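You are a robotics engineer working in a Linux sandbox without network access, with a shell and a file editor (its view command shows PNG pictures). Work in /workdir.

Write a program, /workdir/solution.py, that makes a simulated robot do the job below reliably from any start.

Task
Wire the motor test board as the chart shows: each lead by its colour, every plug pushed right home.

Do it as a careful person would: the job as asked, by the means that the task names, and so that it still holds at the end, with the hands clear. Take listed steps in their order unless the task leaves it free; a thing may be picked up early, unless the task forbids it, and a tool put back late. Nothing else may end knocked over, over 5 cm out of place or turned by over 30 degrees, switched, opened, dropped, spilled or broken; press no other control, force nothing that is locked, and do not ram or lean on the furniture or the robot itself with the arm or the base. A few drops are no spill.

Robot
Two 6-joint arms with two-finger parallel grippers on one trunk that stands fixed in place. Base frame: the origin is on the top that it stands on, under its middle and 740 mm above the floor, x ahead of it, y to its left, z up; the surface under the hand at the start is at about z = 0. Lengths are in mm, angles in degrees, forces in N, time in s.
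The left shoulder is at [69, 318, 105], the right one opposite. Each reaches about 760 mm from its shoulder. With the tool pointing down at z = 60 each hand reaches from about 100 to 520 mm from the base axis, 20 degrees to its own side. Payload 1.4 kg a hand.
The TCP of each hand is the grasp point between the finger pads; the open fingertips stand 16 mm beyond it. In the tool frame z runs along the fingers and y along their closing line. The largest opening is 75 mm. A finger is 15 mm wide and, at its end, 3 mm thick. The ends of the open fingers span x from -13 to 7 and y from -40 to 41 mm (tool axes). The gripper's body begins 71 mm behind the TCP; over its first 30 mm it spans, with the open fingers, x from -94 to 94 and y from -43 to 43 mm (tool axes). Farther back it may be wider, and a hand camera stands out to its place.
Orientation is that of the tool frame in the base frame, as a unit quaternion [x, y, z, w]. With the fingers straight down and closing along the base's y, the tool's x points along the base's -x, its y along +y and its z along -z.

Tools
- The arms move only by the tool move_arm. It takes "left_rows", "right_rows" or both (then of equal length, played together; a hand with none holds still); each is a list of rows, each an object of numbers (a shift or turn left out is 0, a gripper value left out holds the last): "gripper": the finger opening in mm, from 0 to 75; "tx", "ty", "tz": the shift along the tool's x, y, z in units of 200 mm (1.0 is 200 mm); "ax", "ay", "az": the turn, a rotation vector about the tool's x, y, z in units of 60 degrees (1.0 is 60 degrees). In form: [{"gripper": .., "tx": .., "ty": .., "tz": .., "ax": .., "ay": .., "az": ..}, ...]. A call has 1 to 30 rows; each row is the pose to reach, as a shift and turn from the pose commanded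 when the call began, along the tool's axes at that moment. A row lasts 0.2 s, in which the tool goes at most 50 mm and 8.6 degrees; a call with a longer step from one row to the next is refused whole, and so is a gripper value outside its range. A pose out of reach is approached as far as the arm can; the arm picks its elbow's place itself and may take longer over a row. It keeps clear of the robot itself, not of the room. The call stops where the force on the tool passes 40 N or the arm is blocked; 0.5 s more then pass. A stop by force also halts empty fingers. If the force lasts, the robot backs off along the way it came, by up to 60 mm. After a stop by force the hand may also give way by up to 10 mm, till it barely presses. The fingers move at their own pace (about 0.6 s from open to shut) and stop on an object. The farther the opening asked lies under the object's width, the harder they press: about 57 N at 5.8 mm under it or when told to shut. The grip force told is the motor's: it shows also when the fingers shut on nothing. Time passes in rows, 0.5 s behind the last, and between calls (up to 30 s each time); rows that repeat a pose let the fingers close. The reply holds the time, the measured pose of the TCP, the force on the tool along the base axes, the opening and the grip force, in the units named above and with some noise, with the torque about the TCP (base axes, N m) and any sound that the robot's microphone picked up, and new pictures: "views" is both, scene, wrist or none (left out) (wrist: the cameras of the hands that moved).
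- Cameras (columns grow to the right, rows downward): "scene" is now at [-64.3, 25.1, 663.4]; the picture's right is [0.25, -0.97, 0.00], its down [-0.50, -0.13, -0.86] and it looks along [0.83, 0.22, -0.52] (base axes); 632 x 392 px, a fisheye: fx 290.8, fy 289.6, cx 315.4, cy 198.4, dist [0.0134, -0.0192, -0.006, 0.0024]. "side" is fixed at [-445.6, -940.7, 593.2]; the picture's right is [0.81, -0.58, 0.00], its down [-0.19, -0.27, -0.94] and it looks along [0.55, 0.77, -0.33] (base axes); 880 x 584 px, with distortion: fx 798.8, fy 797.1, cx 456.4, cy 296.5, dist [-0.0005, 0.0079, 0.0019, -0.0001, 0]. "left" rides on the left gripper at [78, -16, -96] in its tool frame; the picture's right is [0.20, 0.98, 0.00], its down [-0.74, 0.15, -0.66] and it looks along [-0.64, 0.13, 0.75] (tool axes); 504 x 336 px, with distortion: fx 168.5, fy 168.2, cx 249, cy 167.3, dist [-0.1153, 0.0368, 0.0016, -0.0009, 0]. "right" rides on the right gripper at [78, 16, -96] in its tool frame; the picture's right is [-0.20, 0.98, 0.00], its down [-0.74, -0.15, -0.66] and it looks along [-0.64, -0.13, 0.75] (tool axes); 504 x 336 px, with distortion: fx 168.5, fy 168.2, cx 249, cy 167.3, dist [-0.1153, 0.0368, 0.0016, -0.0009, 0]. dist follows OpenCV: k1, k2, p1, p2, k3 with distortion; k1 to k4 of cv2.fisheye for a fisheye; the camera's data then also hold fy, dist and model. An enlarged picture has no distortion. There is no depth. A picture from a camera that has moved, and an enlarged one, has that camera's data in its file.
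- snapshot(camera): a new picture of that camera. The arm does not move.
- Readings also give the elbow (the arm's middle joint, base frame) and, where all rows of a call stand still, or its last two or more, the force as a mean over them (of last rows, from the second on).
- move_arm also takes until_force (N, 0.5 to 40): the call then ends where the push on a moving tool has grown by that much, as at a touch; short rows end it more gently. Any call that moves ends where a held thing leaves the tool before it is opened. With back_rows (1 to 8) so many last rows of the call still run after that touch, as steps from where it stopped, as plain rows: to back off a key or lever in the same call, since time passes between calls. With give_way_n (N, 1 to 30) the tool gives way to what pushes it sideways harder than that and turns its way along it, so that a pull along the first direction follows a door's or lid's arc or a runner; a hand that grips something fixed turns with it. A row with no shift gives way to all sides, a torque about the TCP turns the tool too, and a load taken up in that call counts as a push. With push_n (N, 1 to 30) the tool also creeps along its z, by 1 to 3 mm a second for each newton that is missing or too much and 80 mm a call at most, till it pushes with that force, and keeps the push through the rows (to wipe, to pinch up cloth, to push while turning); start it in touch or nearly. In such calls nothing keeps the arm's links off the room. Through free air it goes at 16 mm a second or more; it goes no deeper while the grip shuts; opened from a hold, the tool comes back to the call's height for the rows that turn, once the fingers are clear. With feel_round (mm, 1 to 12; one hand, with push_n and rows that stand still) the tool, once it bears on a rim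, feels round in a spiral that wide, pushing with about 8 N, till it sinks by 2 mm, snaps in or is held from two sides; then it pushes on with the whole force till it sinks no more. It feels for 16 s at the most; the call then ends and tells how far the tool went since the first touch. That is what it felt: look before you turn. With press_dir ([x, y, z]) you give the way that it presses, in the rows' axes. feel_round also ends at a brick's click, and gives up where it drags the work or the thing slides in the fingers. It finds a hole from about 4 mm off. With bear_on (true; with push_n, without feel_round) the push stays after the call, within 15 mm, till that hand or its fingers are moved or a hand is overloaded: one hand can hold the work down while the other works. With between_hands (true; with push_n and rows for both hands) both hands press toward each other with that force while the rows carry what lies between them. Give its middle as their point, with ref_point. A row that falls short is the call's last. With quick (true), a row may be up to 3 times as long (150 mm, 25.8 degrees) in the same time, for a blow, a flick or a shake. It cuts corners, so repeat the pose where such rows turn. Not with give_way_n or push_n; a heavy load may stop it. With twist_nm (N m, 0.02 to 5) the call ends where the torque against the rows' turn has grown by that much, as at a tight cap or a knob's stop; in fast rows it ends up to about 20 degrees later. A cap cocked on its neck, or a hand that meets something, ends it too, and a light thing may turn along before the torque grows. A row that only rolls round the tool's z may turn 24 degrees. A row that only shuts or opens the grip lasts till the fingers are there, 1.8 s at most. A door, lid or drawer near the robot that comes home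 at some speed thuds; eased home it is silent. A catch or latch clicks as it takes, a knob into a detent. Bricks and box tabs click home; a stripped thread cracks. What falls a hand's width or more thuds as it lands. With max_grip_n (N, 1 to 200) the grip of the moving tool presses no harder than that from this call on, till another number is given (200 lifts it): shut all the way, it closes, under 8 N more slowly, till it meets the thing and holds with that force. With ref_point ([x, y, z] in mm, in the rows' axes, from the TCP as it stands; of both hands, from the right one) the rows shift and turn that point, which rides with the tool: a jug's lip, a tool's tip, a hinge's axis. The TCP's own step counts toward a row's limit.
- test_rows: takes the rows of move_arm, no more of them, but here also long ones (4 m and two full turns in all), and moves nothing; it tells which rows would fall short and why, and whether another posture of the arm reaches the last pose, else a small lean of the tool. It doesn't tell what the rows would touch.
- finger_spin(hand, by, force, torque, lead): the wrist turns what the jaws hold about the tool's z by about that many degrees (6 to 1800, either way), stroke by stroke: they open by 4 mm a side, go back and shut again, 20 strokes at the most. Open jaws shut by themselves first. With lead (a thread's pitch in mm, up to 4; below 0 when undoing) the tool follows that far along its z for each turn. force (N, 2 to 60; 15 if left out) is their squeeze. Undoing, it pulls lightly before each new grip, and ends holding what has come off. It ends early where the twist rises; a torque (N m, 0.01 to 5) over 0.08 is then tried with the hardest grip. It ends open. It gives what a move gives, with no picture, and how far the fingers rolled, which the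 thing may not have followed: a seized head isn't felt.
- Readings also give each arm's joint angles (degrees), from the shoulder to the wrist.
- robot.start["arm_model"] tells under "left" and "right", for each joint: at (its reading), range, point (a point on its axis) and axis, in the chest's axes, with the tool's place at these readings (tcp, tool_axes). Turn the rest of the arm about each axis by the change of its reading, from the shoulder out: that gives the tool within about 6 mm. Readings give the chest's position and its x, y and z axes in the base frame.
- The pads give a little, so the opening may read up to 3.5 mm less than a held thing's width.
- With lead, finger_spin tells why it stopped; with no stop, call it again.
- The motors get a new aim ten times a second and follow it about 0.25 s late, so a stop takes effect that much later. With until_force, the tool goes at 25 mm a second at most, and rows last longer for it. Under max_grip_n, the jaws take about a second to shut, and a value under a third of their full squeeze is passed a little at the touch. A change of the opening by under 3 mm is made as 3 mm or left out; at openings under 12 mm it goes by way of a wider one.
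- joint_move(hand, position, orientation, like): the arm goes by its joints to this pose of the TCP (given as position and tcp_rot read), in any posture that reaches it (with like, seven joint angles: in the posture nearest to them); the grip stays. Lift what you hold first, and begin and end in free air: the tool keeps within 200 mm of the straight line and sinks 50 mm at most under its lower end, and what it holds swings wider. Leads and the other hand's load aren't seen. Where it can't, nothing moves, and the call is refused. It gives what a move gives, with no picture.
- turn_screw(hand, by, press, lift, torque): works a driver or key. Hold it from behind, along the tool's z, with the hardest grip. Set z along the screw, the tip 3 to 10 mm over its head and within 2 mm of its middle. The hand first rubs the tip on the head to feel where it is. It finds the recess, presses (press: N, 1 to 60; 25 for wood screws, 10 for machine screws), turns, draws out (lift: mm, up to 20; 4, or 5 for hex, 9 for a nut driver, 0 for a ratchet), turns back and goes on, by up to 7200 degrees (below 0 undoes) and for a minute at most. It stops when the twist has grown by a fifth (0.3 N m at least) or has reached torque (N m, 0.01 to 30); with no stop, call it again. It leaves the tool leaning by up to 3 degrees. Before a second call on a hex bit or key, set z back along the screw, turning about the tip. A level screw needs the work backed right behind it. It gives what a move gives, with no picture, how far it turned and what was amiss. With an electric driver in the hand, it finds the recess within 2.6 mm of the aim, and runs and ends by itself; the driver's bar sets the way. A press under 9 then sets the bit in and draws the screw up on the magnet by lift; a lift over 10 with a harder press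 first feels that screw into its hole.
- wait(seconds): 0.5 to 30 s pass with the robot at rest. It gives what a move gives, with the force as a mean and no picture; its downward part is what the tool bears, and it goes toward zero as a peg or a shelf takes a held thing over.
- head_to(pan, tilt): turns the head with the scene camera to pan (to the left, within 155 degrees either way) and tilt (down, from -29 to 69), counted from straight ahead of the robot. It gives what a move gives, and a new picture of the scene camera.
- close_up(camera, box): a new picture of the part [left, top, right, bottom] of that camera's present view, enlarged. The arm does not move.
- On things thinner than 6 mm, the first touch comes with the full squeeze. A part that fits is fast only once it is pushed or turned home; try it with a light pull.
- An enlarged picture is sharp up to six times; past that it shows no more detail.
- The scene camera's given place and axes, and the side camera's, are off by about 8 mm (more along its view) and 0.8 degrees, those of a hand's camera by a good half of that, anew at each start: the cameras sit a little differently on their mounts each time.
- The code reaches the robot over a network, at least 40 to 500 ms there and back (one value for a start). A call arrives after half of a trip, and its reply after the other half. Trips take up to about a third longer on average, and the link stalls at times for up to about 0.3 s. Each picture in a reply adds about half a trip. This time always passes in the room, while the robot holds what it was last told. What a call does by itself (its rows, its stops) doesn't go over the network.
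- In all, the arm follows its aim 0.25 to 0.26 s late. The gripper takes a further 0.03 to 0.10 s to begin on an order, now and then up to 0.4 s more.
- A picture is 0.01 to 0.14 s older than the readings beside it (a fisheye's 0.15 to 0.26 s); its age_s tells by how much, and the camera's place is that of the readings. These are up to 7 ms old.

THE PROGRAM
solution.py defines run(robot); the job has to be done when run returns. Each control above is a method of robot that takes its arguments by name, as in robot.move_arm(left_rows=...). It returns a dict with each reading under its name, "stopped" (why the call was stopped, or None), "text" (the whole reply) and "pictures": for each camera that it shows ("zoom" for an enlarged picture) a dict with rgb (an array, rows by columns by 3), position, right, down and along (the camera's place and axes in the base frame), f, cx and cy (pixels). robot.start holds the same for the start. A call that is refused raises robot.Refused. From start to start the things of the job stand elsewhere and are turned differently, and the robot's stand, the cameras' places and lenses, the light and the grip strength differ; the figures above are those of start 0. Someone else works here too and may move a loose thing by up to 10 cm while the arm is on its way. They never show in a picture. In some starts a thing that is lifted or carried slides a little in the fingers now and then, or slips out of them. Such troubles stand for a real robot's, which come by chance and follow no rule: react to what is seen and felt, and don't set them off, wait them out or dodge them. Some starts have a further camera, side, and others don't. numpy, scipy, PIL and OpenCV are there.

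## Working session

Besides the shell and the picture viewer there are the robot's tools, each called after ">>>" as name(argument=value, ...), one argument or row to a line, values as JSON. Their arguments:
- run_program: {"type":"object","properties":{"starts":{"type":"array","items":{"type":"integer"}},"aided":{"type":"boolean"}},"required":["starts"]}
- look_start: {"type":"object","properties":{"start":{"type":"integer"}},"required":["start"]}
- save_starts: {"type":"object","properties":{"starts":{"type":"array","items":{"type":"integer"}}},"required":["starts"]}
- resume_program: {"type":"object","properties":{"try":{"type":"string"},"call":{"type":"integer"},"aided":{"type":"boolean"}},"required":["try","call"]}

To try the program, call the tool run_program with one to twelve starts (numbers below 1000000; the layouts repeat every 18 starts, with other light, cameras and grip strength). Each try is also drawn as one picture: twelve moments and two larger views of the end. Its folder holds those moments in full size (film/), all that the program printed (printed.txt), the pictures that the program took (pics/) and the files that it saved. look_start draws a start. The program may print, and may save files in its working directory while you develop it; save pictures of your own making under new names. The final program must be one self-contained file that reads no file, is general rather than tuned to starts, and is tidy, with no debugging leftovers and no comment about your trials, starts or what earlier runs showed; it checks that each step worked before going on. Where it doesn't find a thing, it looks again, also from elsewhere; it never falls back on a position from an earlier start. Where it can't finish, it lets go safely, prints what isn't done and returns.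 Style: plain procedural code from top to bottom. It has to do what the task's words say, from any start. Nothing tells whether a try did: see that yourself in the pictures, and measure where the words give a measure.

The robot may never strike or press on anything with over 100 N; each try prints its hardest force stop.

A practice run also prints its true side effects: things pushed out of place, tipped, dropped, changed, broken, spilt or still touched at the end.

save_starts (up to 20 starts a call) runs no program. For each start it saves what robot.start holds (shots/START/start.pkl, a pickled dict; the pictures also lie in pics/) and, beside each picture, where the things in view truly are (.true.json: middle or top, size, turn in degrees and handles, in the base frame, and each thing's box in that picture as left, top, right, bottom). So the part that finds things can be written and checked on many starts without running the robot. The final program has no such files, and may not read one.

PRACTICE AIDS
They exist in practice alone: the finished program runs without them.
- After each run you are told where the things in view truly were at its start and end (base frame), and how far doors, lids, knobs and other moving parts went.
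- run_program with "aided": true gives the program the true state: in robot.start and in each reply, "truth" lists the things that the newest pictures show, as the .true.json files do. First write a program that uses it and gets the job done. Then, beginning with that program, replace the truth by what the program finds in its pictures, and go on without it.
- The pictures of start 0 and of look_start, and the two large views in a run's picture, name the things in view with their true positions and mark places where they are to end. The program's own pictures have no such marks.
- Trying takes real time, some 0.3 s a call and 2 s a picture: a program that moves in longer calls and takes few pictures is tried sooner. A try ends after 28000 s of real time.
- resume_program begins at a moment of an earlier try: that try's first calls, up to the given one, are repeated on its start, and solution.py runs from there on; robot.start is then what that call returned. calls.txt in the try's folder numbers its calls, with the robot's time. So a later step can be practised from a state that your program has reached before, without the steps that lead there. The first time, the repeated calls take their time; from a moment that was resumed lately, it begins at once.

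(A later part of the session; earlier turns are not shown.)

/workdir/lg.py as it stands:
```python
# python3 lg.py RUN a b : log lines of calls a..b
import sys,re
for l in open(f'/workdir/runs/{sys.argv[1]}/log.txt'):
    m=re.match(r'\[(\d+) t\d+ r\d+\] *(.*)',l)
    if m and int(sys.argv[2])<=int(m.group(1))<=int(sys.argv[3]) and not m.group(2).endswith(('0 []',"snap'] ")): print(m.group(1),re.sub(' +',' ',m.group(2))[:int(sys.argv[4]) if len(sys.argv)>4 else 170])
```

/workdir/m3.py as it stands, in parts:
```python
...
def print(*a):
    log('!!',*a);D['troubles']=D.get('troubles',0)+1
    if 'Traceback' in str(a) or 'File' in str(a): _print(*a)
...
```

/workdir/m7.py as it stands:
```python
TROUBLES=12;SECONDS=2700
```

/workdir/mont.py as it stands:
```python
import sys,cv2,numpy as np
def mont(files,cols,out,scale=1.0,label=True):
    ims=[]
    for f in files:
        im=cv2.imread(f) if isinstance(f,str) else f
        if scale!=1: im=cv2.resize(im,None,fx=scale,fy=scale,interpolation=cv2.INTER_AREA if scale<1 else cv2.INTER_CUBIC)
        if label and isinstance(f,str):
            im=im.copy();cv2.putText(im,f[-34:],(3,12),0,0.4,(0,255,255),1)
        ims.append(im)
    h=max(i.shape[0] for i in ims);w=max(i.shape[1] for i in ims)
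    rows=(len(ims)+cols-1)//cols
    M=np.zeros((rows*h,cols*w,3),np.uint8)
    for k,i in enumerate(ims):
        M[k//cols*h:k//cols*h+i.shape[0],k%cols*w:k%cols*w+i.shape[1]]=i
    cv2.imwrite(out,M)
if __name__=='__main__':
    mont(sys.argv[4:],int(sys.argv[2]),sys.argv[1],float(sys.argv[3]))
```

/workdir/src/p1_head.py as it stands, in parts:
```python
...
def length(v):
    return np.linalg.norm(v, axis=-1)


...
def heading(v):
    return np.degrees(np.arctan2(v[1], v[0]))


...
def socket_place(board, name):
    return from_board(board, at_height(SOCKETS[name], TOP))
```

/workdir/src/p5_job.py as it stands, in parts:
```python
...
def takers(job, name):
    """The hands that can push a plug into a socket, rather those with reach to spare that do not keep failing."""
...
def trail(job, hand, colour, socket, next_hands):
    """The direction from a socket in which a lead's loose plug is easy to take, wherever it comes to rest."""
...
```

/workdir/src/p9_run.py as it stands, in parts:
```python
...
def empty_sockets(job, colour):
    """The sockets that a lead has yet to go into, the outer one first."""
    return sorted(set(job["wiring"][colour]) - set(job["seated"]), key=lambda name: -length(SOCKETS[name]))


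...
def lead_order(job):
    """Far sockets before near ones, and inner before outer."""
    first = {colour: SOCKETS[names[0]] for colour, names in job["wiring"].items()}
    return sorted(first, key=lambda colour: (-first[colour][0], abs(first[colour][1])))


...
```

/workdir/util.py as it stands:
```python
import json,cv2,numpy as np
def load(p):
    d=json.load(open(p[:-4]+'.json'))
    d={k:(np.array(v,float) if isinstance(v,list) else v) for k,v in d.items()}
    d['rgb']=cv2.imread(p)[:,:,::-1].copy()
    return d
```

```bash
cd /workdir && cat src/p4_see.py
```

```text
# ---------------------------------------------------------------- chart and room

def hue_saturation_value(rgb):
    return np.moveaxis(cv2.cvtColor(np.float32(rgb) + 1, cv2.COLOR_RGB2HSV), -1, 0)


def four_corners(points):
    """Corners of a four-sided patch of pixels, clockwise from its top left."""
    hull = cv2.convexHull(np.float32(points))
    corners = cv2.approxPolyN(hull, 4).reshape(4, 2)
    return corners[np.argsort(heading((corners - corners.mean(0)).T))]


def colour_name(rgb, paper):
    hue, saturation, value = hue_saturation_value([[rgb / paper * 200]]).ravel()
    if saturation > 0.45 and value > 65:
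        return min(HUES, key=lambda name: abs(wrap(hue - HUES[name])))
    return "black" if value < 90 else "white" if value > 206 else None


def read_chart(job, view):
    """The two sockets of each colour and the foot of the sheet, or None if the picture does not tell."""
    hue, saturation, value = hue_saturation_value(cv2.GaussianBlur(view["rgb"], (0, 0), 0.7))
    green = (np.abs(hue - 115) < 35) & (saturation > 0.12) & (saturation < 0.4) & (value > 50)
    green = ndimage.binary_opening(green, np.ones((3, 3)))
    labels, count = ndimage.label(ndimage.binary_dilation(green, iterations=6))
    near, far, right, left, _ = BLOCKS[0]
    drawn = np.float32([[far, left], [far, right], [near, right], [near, left]])
    for label in range(1, count + 1):
        pixels = np.argwhere(green & (labels == label))[:, ::-1]
        if len(pixels) < 1200 or length(to_board(job["board"], on_level(view, pixels.mean(0), TOP))) < 120:
            continue
        plan = cv2.getPerspectiveTransform(drawn, four_corners(pixels))

        def colour_at(spots):
            return np.median(sample(view["rgb"], cv2.perspectiveTransform(spots[None], plan)[0]), 0)

        paper = colour_at(np.array([[x, y] for x in (-30, 10, 50) for y in (-160, 135, 160)], float))
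        wiring = {}
        for name, spot in SOCKETS.items():
            wiring.setdefault(colour_name(colour_at(spot + 2.5 * circle(12)), paper), []).append(name)
        if None not in wiring and all(len(ends) == 2 for ends in wiring.values()):
            return wiring, on_level(view, cv2.perspectiveTransform(SHEET[None, 2:], plan)[0], 0)
    return None


def find_chart(job):
    """Read the wiring off the chart and note the chart as something to keep clear of."""
    for y, radius in ((-140, 270), (-140, 200), (0, 400), (200, 300), (-400, 300)):
        reading = read_chart(job, look_from_head(job, from_board(job["board"], [260, y, 140]), radius))
        if reading:
            job["wiring"], foot = reading
            x, y, _ = to_board(job["board"], foot).T
            job["chart"] = (job["board"], (x.mean(), x.mean() + 200, y.min(), y.max(), 340))
            return
    raise Trouble("the chart cannot be read")


def table_edge(view, azimuth, nearest):
    """The clearest long step from dark table to light wall in about that direction: (normal, distance)."""
    light = np.log(cv2.GaussianBlur(view["rgb"][..., 2], (0, 0), 1) + 8)
    distances, best = np.arange(nearest, nearest + 700, 4.0), (-np.inf, None, None)
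    for normal in direction(azimuth + np.arange(-8, 8.1, 0.5)):
        points = distances[:, None, None] * normal + np.arange(-1000, 1000, 10)[:, None] * np.cross(UP, normal)
        step = sample(light, to_pixel(view, points + 14 * normal)) - sample(light, to_pixel(view, points - 8 * normal))
        votes = ((ramp(step, 0.15, 0.5) - ramp(step, -0.15, -0.5)) * in_picture(view, points, 5)).sum(1)
        if votes.max() > best[0]:
            best = (votes.max(), normal, distances[votes.argmax()])
    return best[1:]


def note_heaps(job, view):
    """Enter wide, strongly coloured things such as cloths in the map of heights (5 mm cells)."""
    grid = level_grid((-100, -1000), (900, 1000), 5, 0)
    hue, saturation, _ = hue_saturation_value(sample(view["rgb"], to_pixel(view, grid)))
    heap = ndimage.binary_opening((saturation > 0.58) & in_picture(view, grid), iterations=3)
    heap = ndimage.binary_fill_holes(ndimage.binary_closing(heap, iterations=3))
    job["heaps"] = np.maximum(job["heaps"], np.minimum(7 * ndimage.distance_transform_edt(heap), 130))


def heap_height(job, points):
    return ndimage.map_coordinates(job["heaps"], np.moveaxis((points[..., :2] + [100, 1000]) / 5, -1, 0), order=1)


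def ground(job, points):
    """Height of the table, the board or a block under each point."""
    x, y, _ = np.moveaxis(to_board(job["board"], at_height(points, 0))[..., None], -2, 0)
    x0, x1, y0, y1, top = np.array([PLATE, *BLOCKS, *MOTORS]).T
    return (top * ((x > x0) & (x < x1) & (y > y0) & (y < y1))).max(-1)


def outside_boxes(frame, boxes, points):
    """How far each point is from the nearest of some boxes, which stand in a frame like the board's."""
    x0, x1, y0, y1, top = np.array(boxes).T
    x, y, z = np.moveaxis(to_board(frame, points)[..., None], -2, 0)
    return np.max([x0 - x, x - x1, y0 - y, y - y1, z - top], 0).min(-1)


def room_around(job, points):
    """How far each point is from the table and everything known to stand on or around it."""
    plugs = [(x - 7, x + 7, y - 7, y + 7, TOP + 45) for x, y in map(SOCKETS.get, job["seated"])]
    gaps = [outside_boxes(job["board"], [PLATE, *BLOCKS, *MOTORS, *plugs], points)]
    if job["chart"]:
        gaps.append(outside_boxes(job["chart"][0], job["chart"][1:], points))
    gaps.append(points[..., 2] - heap_height(job, points))
    gaps += [distance - points @ normal for normal, distance in job["walls"]]
    gaps += [np.maximum(length(points[..., :2] - base[:2]) - 60, points[..., 2] - 170) for base in ARM_BASE.values()]
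    gaps.append(length(points[..., :2]) - 60)
    return np.min(gaps, 0)


def gripper_points(hand, gap):
    """Points on the fingers, the housing and the camera, in the tool's frame."""
    fingers = [(x, side * min(gap / 2 + 3 + 30 * part, 47), 16 - 88 * part)
               for part in (0, 0.07, 0.14, 0.2, 0.35, 0.5, 0.65, 0.8, 1) for side in (-1, 1)
               for x in np.linspace(7, -4 - 86 * part, 6)]
    housing = itertools.product((-88, -44, 0), (-42, 0, 42), (-75, -130, -200))
    camera = itertools.product((74, 102), MIRROR[hand] * np.array([0, 15, 30]), (-96, -124))
    bracket = itertools.product((20, 40, 58), (-15, 0, 15), (-92,))
    return np.array([*fingers, *housing, *camera, *bracket], float)


def clear(job, hand, pose, gap, margin):
    """Whether the gripper keeps a margin at a pose; toward the fingertips the margin shrinks to nothing."""
    outline = gripper_points(hand, gap)
    points = pose[0] + outline @ pose[1].T
    shoulder, elbow, wrist = chain(hand, joints_of(hand, pose))[1][1:4]
    room = np.minimum(room_around(job, points), length(points[:, None] - np.linspace(shoulder, elbow, 8)).min(1) - 42)
    off_the_trunk = min(reach_of(other_hand(hand), wrist), length(wrist[:2]) + 45)
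    return (reach_of(hand, pose[0]) > 128 and off_the_trunk > 185 + margin
            and (room > np.minimum(margin, 0.38 * (16 - outline[:, 2])) - 1.5).all())


def find_heaps(job):
    """Map the heaps on both sides of the board; returns the view to the left."""
    x, y, _ = job["board"]
    job["heaps"] = np.zeros_like(job["heaps"])
    for place in ([x + 80, y - 420, 0], [x + 130, y + 400, 0]):
        view = look_from_head(job, np.array(place), 380)
        note_heaps(job, view)
    return view


def survey(job):
    """Find what the arms have to keep clear of: the chart, the walls and any heaps on the table."""
    find_chart(job)
    view = find_heaps(job)
    job["walls"] = [table_edge(view, 90, job["board"][1] + 400), table_edge(view, 0, job["board"][0] + 300)]


# ---------------------------------------------------------------- travelling

def raised(job, hand, pose, height, reach=None):
    """Motor angles above a pose, or moved in or out to a reach; the tool leans outward if it has to."""
    outward, z = unit(at_height(pose[0] - ARM_BASE[hand], 0)), max(height, pose[0][2])
    reach, lean = max(reach or reach_of(hand, pose[0]), min(NEAREST, 90 + 0.7 * z)), 0
    for _ in range(60):
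        place = at_height(ARM_BASE[hand] + reach * outward, z)
        joints = motor_angles(job, hand, (place, turn(lean * np.cross(outward, UP)) @ pose[1]))
        if joints[3] > JOINT_MAX[3] - 1:
            lean += 3
        elif joints[2] < JOINT_MIN[2]:
            reach -= 10
        else:
            break
    return np.clip(joints, JOINT_MIN, JOINT_MAX)


def travel_height(job, start, end):
    """A short way is taken directly; a long one above the board, or above the arches of the leads on it."""
    way = np.linspace(start, end, 20)
    nearest = min((length((way - socket_place(job["board"], name))[:, :2]).min() for name in job["seated"]),
                  default=np.inf)
    if length((end - start)[:2]) < (110 if nearest > 40 and room_around(job, way).min() > 35 else 70):
        return 0
    return 190 if nearest < 150 else 130


def on_tether(job, route):
    """A route drawn in so far that the held lead stays slack, if its other end is plugged in."""
    if job["tether"] is None:
        return route
    ways = np.array([position for position, _ in route]) - job["tether"]
    reach = np.maximum(np.linspace(*length(ways[[0, -1]]), len(ways)), SLACK_LEAD)
    ways *= np.minimum(reach / length(ways), 1)[:, None]
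    return [(job["tether"] + way, rotation) for way, (_, rotation) in zip(ways, route)]


def travel(job, hand, pose, height=None, hanging=0, **options):
    """Go to a pose through free air: up, round whatever is in the way of the hand or its load, and down."""
    start, gap, routes = true_pose(job, hand), opening(job, hand), []
    height = height or max(travel_height(job, start[0], pose[0]), start[0][2], pose[0][2])
    unavoidable = 2.0 * sum(not clear(job, hand, end, gap, 25) for end in (start, pose))
    for first, last in ((None, None), (None, 380), (380, None), (240, 240), (300, 300), (380, 380)):
        stops = [raised(job, hand, end, height, reach)
                 for end, reach in ((start, None), (start, first), (pose, last), (pose, None))]
        across = [true_pose(job, hand, stops[0])]
        for here, there in zip(stops, stops[1:]):
            count = int(np.ceil(np.abs((there - here) / JOINT_STEP).max()))
            across += [true_pose(job, hand, joints) for joints in np.linspace(here, there, count + 1)[1:]]
        route = on_tether(job, line(start, across[0], 40) + across[1:] + line(across[-1], pose, 40))
        faults = sum(1 + 5 * (not clear(job, hand, each, gap, 3)) for each in route
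                     if not clear(job, hand, each, gap, 25))
        if hanging:
            faults += 0.1 * (room_around(job, np.array([each[0] for each in across]) - hanging * UP) < 70).sum()
        routes.append((faults + 0.05 * len(route), route))
        if faults <= unavoidable:
            break
    move(job, hand, min(routes, key=lambda route: route[0])[1], step=49, **options)


def park(job, hand, stance=STANCES[0]):
    azimuth, radius = -MIRROR[hand] * stance[0], stance[1]
    pose = (at_height(ARM_BASE[hand] + radius * direction(azimuth), 160), tool_rotation(azimuth, 10))
    if length(true_pose(job, hand)[0] - pose[0]) > 40:
        travel(job, hand, pose)


# ---------------------------------------------------------------- finding plugs

def tint(view, colour, near):
    """Three images: how like a plug's body each pixel is, a level that drops by 1 at its outline, how like a pin."""
    rgb = cv2.GaussianBlur(view["rgb"], (0, 0), 0.6)
    hue, saturation, value = hue_saturation_value(rgb)
    cell = max(1.0, 2 * view["lens"][0, 0] / length(near - view["place"]))
    coarse = cv2.resize(np.uint8(np.minimum(rgb, 255)), None, fx=1 / cell, fy=1 / cell, interpolation=cv2.INTER_AREA)
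    wide = cv2.morphologyEx(coarse.max(2), cv2.MORPH_OPEN, cv2.getStructuringElement(cv2.MORPH_ELLIPSE, (11, 11)))
    lighter = value / (cv2.resize(np.maximum(cv2.medianBlur(coarse.max(2), 25), wide), value.shape[::-1]) + 1.0)
    glint = ramp(lighter, 1.15, 1.8) * ramp(saturation, 0.28, 0.16)
    if colour in HUES:
        width, pale, full = TINTS[colour]
        level = body = (ramp(np.abs(wrap(hue - HUES[colour])), width, width - 7)
                        * ramp(saturation, pale, full) * ramp(value, 12, 30))
    elif colour == "white":
        level = body = ramp(lighter, 1.1, 1.5) * ramp(saturation, 0.24, 0.14)
    else:
        # Black is neutral, whereas the table is brownish and the board bluish, in the shade too.
        warmth = cv2.GaussianBlur(np.log((rgb[..., 0] + 3) / (rgb[..., 2] + 3)), (0, 0), 0.6)
        warmth -= np.median(np.r_[TABLE_WARMTH, warmth[np.abs(warmth - TABLE_WARMTH) < 0.13]]) - TABLE_WARMTH
        neutral = ramp(np.abs(warmth - 0.04), 0.18, 0.09) * ramp(saturation, 0.3, 0.2)
        body = neutral * ramp(lighter, 1.3, 0.9)
        level = neutral - 1.5 * np.log(value + 8)
        glint = np.maximum(glint, neutral * ramp(lighter, 0.7, 1.1))
    glint = cv2.dilate(np.float32(glint), np.ones((int(cell) | 1,) * 2, np.uint8))
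    return np.float32(np.dstack([body, level, cv2.GaussianBlur(glint, (0, 0), cell / 3)]))


def outline_score(view, image, middles, ways, edge):
    """How well a tint fills the outlines of plugs, probed edge mm to either side, and glints at their pins."""
    rays = unit(middles - view["place"])
    sides = unit(np.cross(ways, rays))
    forward = np.cross(rays, sides)
    bulge = forward * np.abs((ways * rays).sum(-1, keepdims=True))
    # A probe is (along the plug, to its side, round its end, straight on).
    inner = [(-7, 0, 0, 0), (0, 0, 0, 0), (7, 0, 0, 0), (-24, 0, 0, 0)]
    outer = [(0, -11, 0, 0), (0, 11, 0, 0), (PIN_END, 0, 0, 6), (PIN_END, 0, 0, 3)]
    for side in (-1, 1):
        for along in (-21.5, -19, -9, -5, -1, 3, 7, 11):
            radius = np.interp(along, PLUG_ALONG, PLUG_RADIUS)
            inner.append((along, side * max(radius - edge, 0), 0, 0))
            outer.append((along, side * (radius + edge), 0, 0))
        for along, out, end in ((SHOULDER, 3.6, 1), (SHOULDER, 4.6, 1), (-12.5, 4.8, -1)):
            rim = end * np.sqrt(BODY_RADIUS ** 2 - out ** 2)
            inner.append((along, side * (out - edge / 2), rim, -end * edge))
            outer.append((along, side * (out + edge / 2), rim, end * edge))
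    pin = [(19, 0, 0, 0), (21, 0, 0, 0), (20, -8, 0, 0), (20, 8, 0, 0), (PIN_END, 0, 0, 6)]
    points = middles[:, None] + np.array(inner + outer + pin) @ np.stack([ways, sides, bulge, forward], 1)
    body, level, glint = np.moveaxis(sample(image, to_pixel(view, points)), -1, 0)
    shown = in_picture(view, points[:, :len(inner)])
    steps = np.clip(level[:, :len(inner)] - level[:, len(inner):-len(pin)], -1, shown)
    filled = steps.mean(1) * ramp(body[:, :len(inner)].mean(1), 0, 0.5) * ramp(length(bulge), 1, 0.85)
    return filled * (0.6 + 0.5 * (glint[:, -5:-3].mean(1) - glint[:, -3:].mean(1)))


def in_sight(job, view, points):
    """Whether no arm, seated plug or chart stands between a camera and each point."""
    things = [(socket_place(job["board"], name) + z * UP, 9 * (name in job["seated"]))
              for name in SOCKETS for z in (5, 15, 25, 35)]
    for hand in HANDS:
        pose = true_pose(job, hand)
        if length(pose[0] - view["place"]) < 160:
            continue
        joints = np.vstack([at_height(ARM_BASE[hand], 0), chain(hand, read_joints(job, hand))[1][1:5], pose[0]])
        for ends, radii in zip(zip(joints, joints[1:]), ((70, 55), (46, 50), (50, 35), (35, 35), (55, 25))):
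            things += zip(np.linspace(*ends, 10), np.linspace(*radii, 10))
    middles, radii = map(np.array, zip(*things))
    misses = length(np.cross(unit(points - view["place"])[:, None], middles - view["place"]))
    frame, (front, _, right, left, _) = job["chart"]
    eye, spots = to_board(frame, view["place"]), to_board(frame, points)
    crossing = eye[1] + (spots[:, 1] - eye[1]) * (front - eye[0]) / np.maximum(spots[:, 0] - eye[0], 1)
    return (misses > radii).all(1) & ~((spots[:, 0] > front + 15) & (crossing > right + 15) & (crossing < left - 15))


def best_of(score, start, spread, rounds=9, count=200):
    """Parameters near start with the highest score, by narrowing random search."""
    random = np.random.default_rng(0)
    best, spread = np.array(start, float), np.array(spread, float)
    for _ in range(rounds):
        trials = best + spread * random.normal(size=(count, len(best))) * (random.random((count, len(best))) < 0.6)
        trials[0] = best
        scores = score(trials)
        best, spread = trials[scores.argmax()], spread * 0.72
    return best, scores.max()


def lying_plugs(job, parameters):
    """Plugs from rows of (x, y, azimuth, elevation), each resting on what is under it."""
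    ways = direction(parameters[:, 2], parameters[:, 3])
    along = np.array([-22.5, -17, -11, -5, 1, 7, 13.5, 18, 22.5])
    under = ground(job, parameters[:, None, :2] + along[:, None] * ways[:, None, :2])
    rest = (under + np.interp(along, PLUG_ALONG, PLUG_RADIUS) - along * ways[:, 2:]).max(1)
    return np.c_[parameters[:, :2], rest], ways


def fit_lying_plug(job, view, image, start, edges):
    """Refine a lying plug in a tint; where the picture leaves a choice, it lies low, and not with its pin up."""
    spread = np.array([4, 4, 10, 10.0])
    for edge in edges:
        def score(parameters):
            middles, ways = lying_plugs(job, parameters)
            odd = 0.008 * (middles[:, 2] - ground(job, middles)) + np.maximum(-0.04 * ways[:, 2], 0.3 * ways[:, 2])
            return outline_score(view, image, middles, ways, edge) - odd

        start, _ = best_of(score, start, spread)
        spread /= 2.5
    middles, ways = lying_plugs(job, start[None])
    return (middles[0], ways[0]), outline_score(view, image, middles, ways, edges[-1])[0]


def doubt(job, plug, colour):
    """What to take off a fit, since edges, lettering and motors can look like a black or white plug."""
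    near = [outside_boxes(job["board"], boxes, at_height(plug[0], 0)) < 12 for boxes in (BLOCKS, MOTORS)]
    return 0 if colour in HUES else 0.1 + max(0.08 * near[0], 0.22 * near[1])


def distinct_plugs(fits, least):
    """Those fits that are clear enough and no repeat of a better one, the clearest first."""
    plugs = []
    for plug, quality in sorted(fits, key=lambda fit: -fit[1]):
        if quality > least and all(length(plug[0] - other[0]) > 14 for other, _ in plugs):
            plugs.append((plug, quality))
    return plugs


def find_plugs(job, view, colour, near, radius):
    """The loose plugs of a colour that a picture shows around a place, the clearest first."""
    image = tint(view, colour, near)
    grid = level_grid(near - radius, near + radius, 2, 0)
    grid[..., 2] = ground(job, grid) + BODY_RADIUS
    plan = sample(image, to_pixel(view, grid))[..., 0] * in_picture(view, grid)
    blob = cv2.GaussianBlur(plan, (0, 0), 2) - 0.7 * cv2.GaussianBlur(plan, (0, 0), 8)
    peaks = (blob == ndimage.maximum_filter(blob, 5)) & (blob > 0.33)
    peaks[peaks] = (room_around(job, grid[peaks] + 40 * UP) > 0) & in_sight(job, view, grid[peaks])
    fine = np.clip(1.4 * length(near - view["place"]) / view["lens"][0, 0], 0.8, 1.8)
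    found = []
    for spot in grid[peaks][np.argsort(-blob[peaks])[:40]]:
        trials = np.array([[*(spot + shift * direction(azimuth))[:2], azimuth, 0]
                           for azimuth in range(0, 360, 10) for shift in (-7, -2, 3)])
        scores = outline_score(view, image, at_height(trials, spot[2]), direction(trials[:, 2]), 2.5)
        if scores.max() > 0.25:
            start = trials[scores.argmax()]
            fits = [fit_lying_plug(job, view, image, start + [0, 0, flip, 0], (2.2, fine)) for flip in (0, 180)]
            plug, quality = max(fits, key=lambda fit: fit[1])
            found.append((plug, quality - doubt(job, plug, colour)))
    return distinct_plugs(found, 0.38)


def stereo_score(views, images, middles, ways, edge):
    """The outline score over two views; where they leave a choice, a plug's pin does not point up."""
    fits = [outline_score(view, image, middles, ways, edge) for view, image in zip(views, images)]
    return np.mean(fits, 0) - 0.2 * np.maximum(ways[:, 2] - 0.1, 0)


def fit_plug_in_space(views, images, plug):
    """Refine a plug in two views; returns it and how well it fits."""
    ray = unit(plug[0] - np.mean([view["place"] for view in views], 0))
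    side = unit(np.cross(plug[1], ray))
    shifts = np.array([4 * np.cross(ray, side), 1.5 * side, 5 * ray])
    leans = np.array([0.13 * side, 0.3 * np.cross(plug[1], side)])

    def plugs(changes):
        return plug[0] + changes[:, :3] @ shifts, unit(plug[1] + changes[:, 3:] @ leans)

    fine, best = np.clip(1.4 * length(plug[0] - views[0]["place"]) / views[0]["lens"][0, 0], 0.8, 1.8), np.zeros(5)
    for edge, spread in ((2.2, 1), (fine, 0.5), (fine / 2, 0.2)):
        best, _ = best_of(lambda changes: stereo_score(views, images, *plugs(changes), edge),
                          best, [spread] * 5, 6, 100)
    middles, ways = plugs(best[None])
    return (middles[0], ways[0]), stereo_score(views, images, middles, ways, fine)[0]


def triangulate_plugs(job, views, colour, near, radius):
    """The loose plugs of a colour that two pictures show around a place, however they lie, lean or hang."""
    images = [tint(view, colour, near) for view in views]
    grid = np.array([level_grid(near - radius, near + radius, 2.5, z) for z in range(0, 80, 3)])
    solid = np.min([sample(image, to_pixel(view, grid))[..., 0] * in_picture(view, grid)
                    for view, image in zip(views, images)], 0)
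    blob = ndimage.gaussian_filter(solid, (0, 1.6, 1.6)) - 0.7 * ndimage.gaussian_filter(solid, (0, 6.4, 6.4))
    peaks = (blob == ndimage.maximum_filter(blob, (7, 5, 5))) & (blob > 0.3)
    peaks[peaks] = (grid[peaks][:, 2] > ground(job, grid[peaks]) - 16) & (room_around(job, grid[peaks] + 40 * UP) > 0)
    # A trial is (azimuth, elevation, shift along the plug, shift to its side).
    trials = np.array(list(itertools.product(range(0, 360, 12), (20, 0, -20, -40, -60, -75),
                                             (-8, -3, 2, 7), (-3, 0, 3))))
    ways = direction(trials[:, 0], trials[:, 1])
    shifts = trials[:, 2:3] * ways + trials[:, 3:] * direction(trials[:, 0] + 90)
    starts = []
    for spot in grid[peaks][np.argsort(-blob[peaks])[:radius // 6]]:
        scores = stereo_score(views, images, spot + shifts, ways, 2.8)
        for _ in range(4):
            best = scores.argmax()
            starts.append((scores[best], (spot + shifts[best], ways[best])))
            scores[(ways @ ways[best] > 0.8) & (length(shifts - shifts[best]) < 7)] = -1
    starts.sort(key=lambda start: -start[0])
    fits = [fit_plug_in_space(views, images, plug) for score, plug in starts[:30] if score > 0.2]
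    found = []
    for (middle, way), quality in fits:
        if in_sight(job, views[-1], middle[None])[0]:
            lowest = ground(job, ball(middle, 5)).min() + BODY_RADIUS - 1
            plug = (at_height(middle, max(middle[2], lowest)), way)
            found.append((plug, quality - doubt(job, plug, colour)))
    return distinct_plugs(found, 0.3)


def look_closely(job, hand, colour, pose, near, radius):
    """Take a hand to a pose and find the plugs round a place. Only the wrist rolls between the two pictures."""
    joints, roll = motor_angles(job, hand, pose), np.eye(6)[5]
    asides = [true_pose(job, hand, joints + angle * roll) for angle in (32, -32, 20, -20)
              if abs(joints[5] + angle) < JOINT_MAX[5]]
    travel(job, hand, max(asides, key=lambda aside: clear(job, hand, aside, 40, 15)), grip=40)
    area = near + ball(0, radius) * [1, 1, 0.4]
    settle(job, hand)
    first = look_from_hand(job, hand, area)
    drive(job, hand, [np.r_[job["command"][hand][:5], joints[5]]])
    call(job, "wait", seconds=0.5)
    return triangulate_plugs(job, [first, look_from_hand(job, hand, area)], colour, near, radius)


# ---------------------------------------------------------------- watching the board

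def look_at_board(job):
    """The head's view of the board, and an image of it in which shade counts for less than colour."""
    view = look_from_head(job, from_board(job["board"], [20, 0, TOP]), 250)
    image = cv2.GaussianBlur(np.log(view["rgb"] + 15), (0, 0), 1.2)
    return view, image - np.float32(0.6) * image.mean(2, keepdims=True)


def remember_board(job):
    """Note what the board looks like, point by point, and what shows where plugs will stand."""
    view, image = look_at_board(job)
    points = level_grid((PLATE[0] - 9, PLATE[2] - 9), (PLATE[1] + 9, PLATE[3] + 9), 4, 0).reshape(-1, 3)
    points += np.random.default_rng(0).uniform(-2, 2, points.shape)
    points[:, 2] = ground(job, from_board(job["board"], points))
    job["looks"] = points, sample(image, to_pixel(view, from_board(job["board"], points)))
    job["empty looks"] = {name: above_socket(job, view, image, name) for name in SOCKETS}


def above_socket(job, view, image, name):
    return sample(image, to_pixel(view, socket_place(job["board"], name) + np.arange(0, 24, 1.5)[:, None] * UP))


def track_board(job):
    """Follow the board if it has been shifted; returns the head's view and image of it."""
    view, image = look_at_board(job)
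    board = job["board"]
    for every, spread, rounds, count in ((13, [60, 60, 10], 11, 200), (1, [1.5, 1.5, 0.5], 6, 50)):
        points, colours = (each[::every] for each in job["looks"])

        def likeness(boards):
            seen = sample(image, to_pixel(view, np.array([from_board(each, points) for each in boards])))
            return 1 - ramp(length(seen - colours), 0, 0.25).mean(1)

        board, _ = best_of(likeness, board, spread, rounds, count)
    before, after = likeness([job["board"], board])
    if after > max(before + 0.01, 0.3) and length((board - job["board"]) * [1, 1, 2]) > 1.5:
        job["board"] = board
    return view, image


def inspect(job):
    """With the hands out of the way, see where the board is and, if a plug was heard to pop out, which one."""
    def change(name):
        contrast = length(looks[name] - job["empty looks"][name]).mean() + 0.1
        return (length(looks[name] - earlier[name]).mean() if name in earlier else 0.1) / contrast

    for hand in HANDS:
        park(job, hand)
    view, image = track_board(job)
    earlier = job["seated looks"]
    looks = job["seated looks"] = {name: above_socket(job, view, image, name) for name in job["seated"]}
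    for name in sorted(looks, key=change)[max(job["snapped"], 0):]:
        colour = job["seated"].pop(name)
        job["last seen"][colour] = [socket_place(job["board"], name)]
        print(f"{colour} lead: the plug has come out of socket {name}")
    job["snapped"] = len(job["seated"])
```

```bash
cd /workdir && cat off.py && cat build.sh && ls runs | tail -30 && ls runs/058_start49 | head -40 && python3 ev.py 058 | cut -c1-200
```

```text
import glob,pickle,time,os,sys
exec(''.join(open(f).read() for f in sorted(glob.glob('src/p*.py'))))
from util import load
from mont import mont
np.set_printoptions(precision=1,suppress=True,linewidth=200)
def draw_plug(im,view,plug,col=(255,0,255)):
    m,w=plug;side=unit(np.cross(w,m-view['place']))
    P=np.vstack([m+PLUG_ALONG[:,None]*w+PLUG_RADIUS[:,None]*side,(m+PLUG_ALONG[:,None]*w-PLUG_RADIUS[:,None]*side)[::-1]])
    cv2.polylines(im,[np.int32(np.clip(to_pixel(view,P),-9999,9999)*16)],True,col,1,16,4)
def bgr(view): return np.uint8(np.clip(view['rgb'],0,255))[:,:,::-1].copy()
def recs(run):
    for d in sorted(glob.glob(f'runs/{run}*')):
        if not os.path.exists(d+'/rec.pkl'): continue
        R,x=pickle.load(open(d+'/rec.pkl','rb'))
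        for r in R:
            r['job'].update(x);r['dir']=d[5:]
            if r['view']: r['view']['rgb']=np.float32(r['view']['rgb'])
            yield r
def tplugs(r,c): return [np.array(t['centre']) for t in r['truth'] if t['name']==c+' plug']

def draw_board(im,view,board):
    for x0,x1,y0,y1,z in [PLATE,*BLOCKS,*MOTORS]:
        P=from_board(board,np.array([[x0,y0,z],[x1,y0,z],[x1,y1,z],[x0,y1,z],[x0,y0,z]]));P=np.vstack([np.linspace(a,b,40) for a,b in zip(P,P[1:])])
        for u in to_pixel(view,P)[in_picture(view,P)]: cv2.circle(im,tuple(np.int32(u)),1,(0,255,255),-1)
def crop(im,view,p,mm,size=336):
    u=to_pixel(view,p);k=size/2/(mm*view['lens'][0,0]/length(p-view['place']));return cv2.warpAffine(im,np.array([[k,0,size/2-k*u[0]],[0,k,size/2-k*u[1]]]),(size,size))
COLOURS=[*HUES,"white","black"]
#!/bin/sh
cd /workdir
if [ -n "$1" ]; then cat src/p*.py dbg.py "$@" > solution.py; else cat src/p*.py > solution.py; fi
python3 -m py_compile solution.py && (python3 -m pyflakes solution.py 2>/dev/null | grep -v redefin | head; true)
051_start36
051_start37
051_start42
051_start45
052_start38
052_start39
052_start41
052_start48
053_start39
053_start41
053_start49
053_start51
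054_start44
054_start47
054_start57
054_start59
055_start10
055_start14
055_start16
055_start17
055_start22
055_start37
055_start44
055_start7
056_start0
057_start0
058_start37
058_start47
058_start49
058_start59
calls.txt
film
film.png
job155.pkl
job175.pkl
job273.pkl
job310.pkl
job377.pkl
job437.pkl
job459.pkl
job75.pkl
log.pkl
log.txt
pics
printed.txt
rec.pkl
solution.py
# 058_start37
75:bla2 l92 sw t. OK | 150:bla1 l71 sw t. OK | 212:red2 l83 sw t. OK | 277:red1 l83 put | 316:red1 l58 sw t. OK
# 058_start47
75:bla2 l92 sw t. OK | 156:bla1 l77 sw t. OK | 221:red2 l89 sw t. OK | 280:red1 l68 put | 304:red1 l82 sw t. OK
# 058_start49
75:bla2 l94 sw t. OK | 155:bla1 <the force on the> !stopped in row 1 (left | 175:bla1 l63 sw sw t..... !pin does not come to r put | 273:bla1 hov l82 !has slipped in fingers put | 310:bla1 l77 sw t. O
# 058_start59
77:bla2 l98 sw t. OK | 156:bla1 hov0 PULL t. OK | 217:bla1 hov PULL t. OK | 278:bla1 l72 sw t. OK | 337:red2 l97 sw <the held thing l> !stopped in row 1 (left | 390:red2 l79 sw t. OK | 450:red1 l69 pu
```

View /workdir/start0/pics/000_side.png

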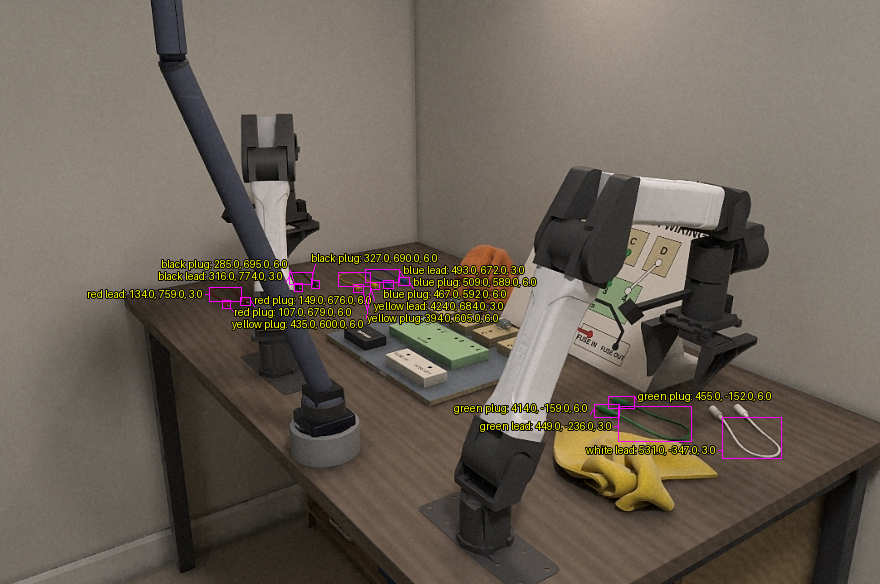

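```bash
cd /workdir && cat > t_trail.py <<'EOF'
from off import *
import re
seen={}
for d in sorted(glob.glob('runs/05*_start*')+glob.glob('runs/04[5-9]*_start*')):
    s=int(d.split('start')[1]);js=sorted(glob.glob(d+'/job*.pkl'),key=lambda f:int(re.findall(r'job(\d+)',f)[0]))
    if js: seen[s%18]=js[0]
for lay in sorted(seen):
    job=pickle.load(open(seen[lay],'rb'))
    for k,v in {"failed pushes":[], "trails":{}, "put down":[]}.items(): job[k]=v
    job['seated']={}
    out=[]
    for colour in lead_order(job):
        socks=empty_sockets(job,colour)
        if colour in('black','red'):
          for first,second in (socks,socks[::-1]):
            for hand in takers(job,first)[:2]:
                s=socket_place(job['board'],first)
                w=trail(job,hand,colour,s,takers(job,second))
                out.append(f"{colour[:3]} {first} {hand[0]} az{heading(w):.0f} {np.round((s+165*w)[:2]).astype(int)} r{length((s+225*w)[:2]):.0f}")
        for n in socks: job['seated'][n]=colour
    print(lay,np.round(job['board']),' | '.join(out),flush=True)
EOF
OMP_NUM_THREADS=1 python3 t_trail.py
```

```text
Traceback (most recent call last):
  File "/workdir/t_trail.py", line 9, in <module>
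    for k,v in {"failed pushes":[], "trails":{}, "put down":[]}.items(): job[k]=v
                                                                         ~~~^^^
TypeError: 'tuple' object does not support item assignment
```

```bash
cd /workdir && grep -n "job.*pkl" dbg.py m3.py m7.py mock.py | head; python3 - <<'EOF'
import pickle
x=pickle.load(open('/workdir/runs/058_start49/job75.pkl','rb'))
print([type(a) for a in x]); print(x[0].keys() if isinstance(x[0],dict) else x[0], x[1] if not isinstance(x[1],dict) else x[1].keys())
EOF
```

```text
dbg.py:27:    pickle.dump(({k:v for k,v in job.items() if k!='robot'},D['n']),open(name+'.pkl','wb'))
dbg.py:29:    for f in sorted(glob.glob('/workdir/runs/*/job*.pkl'))[::-1]:
dbg.py:38:        pickle.dump((D['rec'],{k:job[k] for k in('heaps','camera')}),open('rec.pkl','wb'));pickle.dump(D['log'],open('log.pkl','wb'))
mock.py:51:    job,_=pickle.load(open(min(glob.glob(d+'/job*.pkl'),key=lambda f:int(f.split('job')[1][:-4])),'rb'))
[<class 'dict'>, <class 'int'>]
dict_keys(['reply', 'whole', 'wiring', 'chart', 'walls', 'heaps', 'seated', 'snapped', 'home depth', 'seated looks', 'last seen', 'caught', 'trails', 'put down', 'mistaken', 'failed grasps', 'failed pushes', 'busy', 'held', 'tether', 'eye', 'command', 'camera', 'offset', 'shift', 'mount', 'balance', 'board', 'looks', 'empty looks', 'tries', 'setbacks']) 75
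```

```bash
cd /workdir && sed -i "s/job=pickle.load(open(seen\[lay\],'rb'))/job=pickle.load(open(seen[lay],'rb'))[0]/" t_trail.py && sed -i "s#glob.glob('runs/04\[5-9\]\*_start\*')#glob.glob('runs/04*_start*')#" t_trail.py && OMP_NUM_THREADS=1 python3 t_trail.py
```

```text
0 [322. 206.   0.] bla FUSE OUT l az-144 [117   0] r77 | bla FUSE OUT r az156 [100 164] r194 | bla POWER l az-120 [240  63] r210 | red BATTERY l az108 [199 452] r540 | red FUSE IN l az-60 [333  22] r364
1 [291. 189.   1.] bla FUSE OUT l az168 [ 61 113] r126 | bla FUSE OUT r az156 [ 71 146] r171 | bla POWER l az-120 [209  46] r179 | red BATTERY l az48 [328 400] r577 | red FUSE IN l az174 [ 56 164] r171
2 [306.  51.  -6.] bla FUSE OUT r az-72 [ 275 -206] r394 | bla FUSE OUT l az-150 [  81 -132] r164 | bla POWER l az-138 [183 -59] r171 | bla POWER r az162 [149 102] r152 | red BATTERY l az60 [325 291] r494 | red FUSE IN l az150 [ 87 101] r136 | red FUSE IN r az144 [ 97 115] r158
3 [339. -28.  -0.] bla FUSE OUT r az-66 [ 334 -287] r495 | bla POWER r az162 [182  23] r132 | bla POWER l az162 [182  23] r132 | red BATTERY l az-138 [144 -48] r134 | red BATTERY r az90 [267 227] r392 | red FUSE IN r az138 [144  42] r129 | red FUSE IN l az-156 [ 116 -135] r171
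4 [317.  87.   4.] bla FUSE OUT r az144 [120  71] r128 | bla FUSE OUT l az-144 [ 120 -123] r174 | bla POWER l az-114 [250 -64] r255 | bla POWER r az174 [153 104] r145 | red BATTERY l az72 [290 328] r494 | red FUSE IN l az156 [ 98 109] r140 | red FUSE IN r az150 [106 124] r163
5 [274. 239.   5.] bla FUSE OUT l az180 [ 46 125] r126 | bla FUSE OUT r az168 [ 50 160] r172 | bla POWER l az-90 [274  74] r275 | red BATTERY l az48 [306 445] r599 | red FUSE IN l az-60 [288  50] r318
6 [322. -66.   1.] bla FUSE OUT r az-66 [ 318 -325] r512 | bla POWER r az168 [160 -31] r103 | bla POWER l az-132 [ 211 -188] r289 | red BATTERY l az-144 [115 -74] r128 | red BATTERY r az90 [248 188] r351 | red FUSE IN r az132 [140  16] r117 | red FUSE IN l az-162 [  93 -158] r180
8 [321.  53.  -6.] bla FUSE OUT r az-72 [ 290 -204] r404 | bla FUSE OUT l az-150 [  96 -129] r165 | bla POWER l az-126 [225 -80] r229 | bla POWER r az162 [165 104] r163 | red BATTERY l az84 [277 314] r469 | red FUSE IN l az150 [103 103] r143 | red FUSE IN r az144 [112 118] r166
9 [341. -11.  -1.] bla FUSE OUT r az-66 [ 334 -268] r482 | bla FUSE OUT l az-84 [ 284 -281] r448 | bla POWER r az162 [184  40] r140 | bla POWER l az162 [184  40] r140 | red BATTERY l az-138 [148 -30] r125 | red BATTERY r az90 [271 246] r409 | red FUSE IN r az144 [135  48] r120 | red FUSE IN l az144 [135  48] r120
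11 [283. 265.  -0.] bla FUSE OUT l az-174 [ 46 140] r134 | bla POWER l az-96 [265 101] r262 | red BATTERY l az138 [ 88 465] r508 | red FUSE IN l az-66 [278  74] r303
12 [273. 154.   0.] bla FUSE OUT l az-126 [105 -88] r153 | bla FUSE OUT r az138 [ 79 156] r199 | bla POWER l az-120 [191  11] r166 | red BATTERY l az90 [201 409] r510 | red FUSE IN l az174 [ 37 131] r139 | red FUSE IN r az162 [ 45 165] r184
13 [270. 306.   2.] bla FUSE OUT l az-162 [ 44 145] r127 | bla POWER l az-90 [270 141] r282 | red BATTERY l az138 [ 72 504] r545 | red FUSE IN l az-60 [281 121] r319
15 [330. 253.   4.] bla FUSE OUT l az-138 [144  30] r100 | bla POWER l az-114 [263 103] r244 | red BATTERY l az120 [169 480] r550 | red FUSE IN l az-60 [344  65] r374
17 [311. 231.  -4.] bla FUSE OUT l az180 [ 67 129] r129 | bla FUSE OUT r az168 [ 70 163] r176 | bla POWER l az-96 [294  67] r288 | red BATTERY l az114 [179 477] r554 | red FUSE IN l az84 [254 361] r494
```

```bash
cd /workdir && for r in 044 045 046 047 048 049 050 051 053 054 058; do python3 ev.py $r 2>/dev/null; done | python3 -c "
import sys,re
name=None
for l in sys.stdin:
    if l.startswith('#'): name=l.split()[1]; continue
    ev=[e.strip() for e in l.split('|') if ':bla' in e]
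    if ev: print(int(name.split('start')[1])%18,name,' | '.join(e.split(':',1)[1][:60] for e in ev))
" | sort -n | cut -c1-260
```

```text
0 046_start0 bla2
0 051_start36 bla2 l93 sw t. OK | bla1 l69 sw t. OK
1 046_start1 bla2 l93 sw t. OK | bla1 !fingers did not close | bla1 <the force on the> !stopped in row 1 (left put | bla1 hov l88 put | bla1 l88 put | bla1 PULL t. OK | bla1 !is not where it seemed | bla1 hov PULL t. OK BOARD [ 1.3 -0.7 0.4] | bla1 hov PULL t.
1 051_start37 bla2 l94 sw t. OK | bla1 l80 sw t. OK
1 058_start37 bla2 l92 sw t. OK | bla1 l71 sw t. OK
2 047_start2 bla2 l88 sw !has slipped in fingers put | bla2 l79 !cannot be stood up put | bla2 hov l80 sw t.... t.... t.... !does not go into socke pu | bla2 l63 sw t.... !pin does not come to r put | bla2 l74 sw !pin does not come to r put | bla2 l64 sw !pin 
2 050_start20 bla2 l76 sw t. OK | bla1 r76 sw t. OK
3 047_start3 bla2 l80 put | bla2 l82 put | bla2 hov l71 put | bla2 l74 put | bla2 l80 put | bla2 l65 put | bla2 l60 put | bla2 r80 !cannot be stood up put | bla2 r77 sw t. OK | bla1 r97 sw t. OK
3 053_start39 bla2 l75 sw t. OK | bla1 r65 !cannot be stood up put | bla1
3 054_start57 bla2 l74 sw t. push-. OK | bla1 r57 put | bla1 r54 !cannot be stood up put | bla1 hov r52 sw t. push- !arm does not follow put | bla1 r58 <the held thing l> !stopped in row 1 (righ | bla1 PULL t. push-. OK | bla1 r84 sw sw !has slipped in fingers
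4 050_start22 bla2 l63 sw t. OK | bla1 r71 sw t. OK
5 047_start5 bla2 l109 put | bla2 l74 sw t. OK | bla1 l61 sw t. OK
5 053_start41 bla2 l108 put | bla2 l69 sw t. OK | bla1 l67 sw t. OK
5 054_start59 bla2 l97 sw t. push-. push-.. push-. OK | bla1 l72 sw t. push-... <pop'] ['next_plu>. !pin does not co | bla2 l99 r84 sw t. push-. OK | bla1 <the force on the> !stopped in row 4 (righ | bla1 r-76 put | bla1 hov l77 sw t. push-.... !pin does not c
5 058_start59 bla2 l98 sw t. OK | bla1 hov0 PULL t. OK | bla1 hov PULL t. OK | bla1 l72 sw t. OK
6 051_start42 bla2 l85 sw t. OK | bla1 r76 put | bla1 r68 sw t. OK
9 046_start9 bla2 l61 sw sw sw !has slipped in fingers put | bla2 l62 !has slipped in fingers put | bla2 hov l60 <the held thing l> !stopped in row 1 (left | bla2 r90 sw t.. OK | bla1 !fingers did not close | bla1 !is not where it seemed | bla1 hov !fingers di
9 051_start45 bla2 l75 sw t. OK | bla1 r72 sw t. OK
11 050_start29 bla2 l93 sw t. OK | bla1 l87 sw t. OK
11 054_start47 bla2 l91 sw sw t. push-. OK | bla1 l48 sw sw t. push- !arm does not follow put BOARD [12.6 | bla1 l54 sw sw t. push-.. push- !arm does not follow put | bla1 hov l80 <the held thing l> !stopped in row 1 (left | bla1 hov !is not where it seemed | 
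11 058_start47 bla2 l92 sw t. OK | bla1 l77 sw t. OK
13 046_start13 bla2 l98 sw !has slipped in fingers put | bla2 hov !is not where it seemed | bla2 hov0 hov !is not where it seemed | bla2 hov !is not where it seemed | bla2 hov !is not where it seemed | bla2
13 053_start49 bla2 l86 sw t. OK | bla1 l82 sw t. OK
13 058_start49 bla2 l94 sw t. OK | bla1 <the force on the> !stopped in row 1 (left | bla1 l63 sw sw t..... !pin does not come to r put | bla1 hov l82 !has slipped in fingers put | bla1 l77 sw t. OK
15 053_start51 bla2 l91 sw t. OK | bla1 l70 sw t. OK
```

```bash
cd /workdir && python3 lg.py 058_start49 155 176 260; python3 lg.py 054_start59 0 2000 260 | grep -n -B6 "force on the" | head -40; python3 lg.py 046_start1 0 2000 260 | grep -n -B6 "force on the" | head -40
```

```text
155 == black ['POWER'] 1
157 see 180 [([-188, -252, 6], -154, 0.92)]
163 ste 55 [([-191, -248, 5], -154, 81, 0.7), ([-188, -250, 27], -156, 70, 0.36)] T [([-186, -255, 6], 90)]
163 plan left 46 28 [ 49. -17. 143. 48. 63. 111.]
167 >> ['stopped in row 1 (left hand): the force on the tool passed its limit at 40 N (the readings are from after the stop); the commanded pose is now the measured one'] ['take_plug', 'pick', 'set_grip']
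167 anchor left [ 0.3 1.6 1. -0.2 2.6 0.7]
168 !! black lead: stopped in row 1 (left hand): the force on the tool passed its limit at 40 N (the readings are from after the stop); the commanded pose is now the measured one
168 free 0.0 2.8/3 5.5/12 11.1/12 11.8/19
175 == black ['POWER'] 2
228-1019 down [ 0.5 0.8 -2.1]
229-1024 push True [ 0.2 0.2 -9.6] 9 2.1/2 6.9/10 12.4/13 13.2/19
230-1031 == black ['POWER'] 1
231-1033 see 180 [([-165, -2, 6], 16, 1.0)]
232-1039 ste 55 [([-163, 4, 7], 16, 90, 0.9)] T [([-163, 3, 6], 90)]
233-1039 plan right 279 16 [ 75. 23. 101. 21. 84. 65.]
234:1043 >> ['stopped in row 4 (right hand): the force on the tool passed its limit at 40 N (the readings are from after the stop); the commanded pose is now the measured one'] ['take_plug', 'pick', 'come_down']
235-1043 anchor right [ 0.1 1.5 0.2 -0.1 0.2 -0. ]
236:1044 !! black lead: stopped in row 4 (right hand): the force on the tool passed its limit at 40 N (the readings are from after the stop); the commanded pose is now the measured one
171-765 == black ['POWER'] 
172-771 see 360 [([-131, -82, 7], 111, 0.46)]
173-776 see 360 [([-130, -82, 7], 111, 0.44)]
174-778 see 180 [([-132, -80, 6], 112, 0.41)]
175-784 ste 55 [([-129, -81, 9], 118, 97, 0.42)] T [([-80, -112, 44], 1), ([-140, -81, 8], 81)]
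176-784 plan left 296 28 [ 67. -6. 126. 62. 101. 40.]
177:788 >> ['stopped in row 1 (left hand): the force on the tool passed its limit at 40 N (the readings are from after the stop); the commanded pose is now the measured one'] ['take_plug', 'pick', 'set_grip']
178-788 anchor left [-0.5 2.7 1.8 -2.4 0.3 0.5]
179:789 !! black lead: stopped in row 1 (left hand): the force on the tool passed its limit at 40 N (the readings are from after the stop); the commanded pose is now the measured one
```

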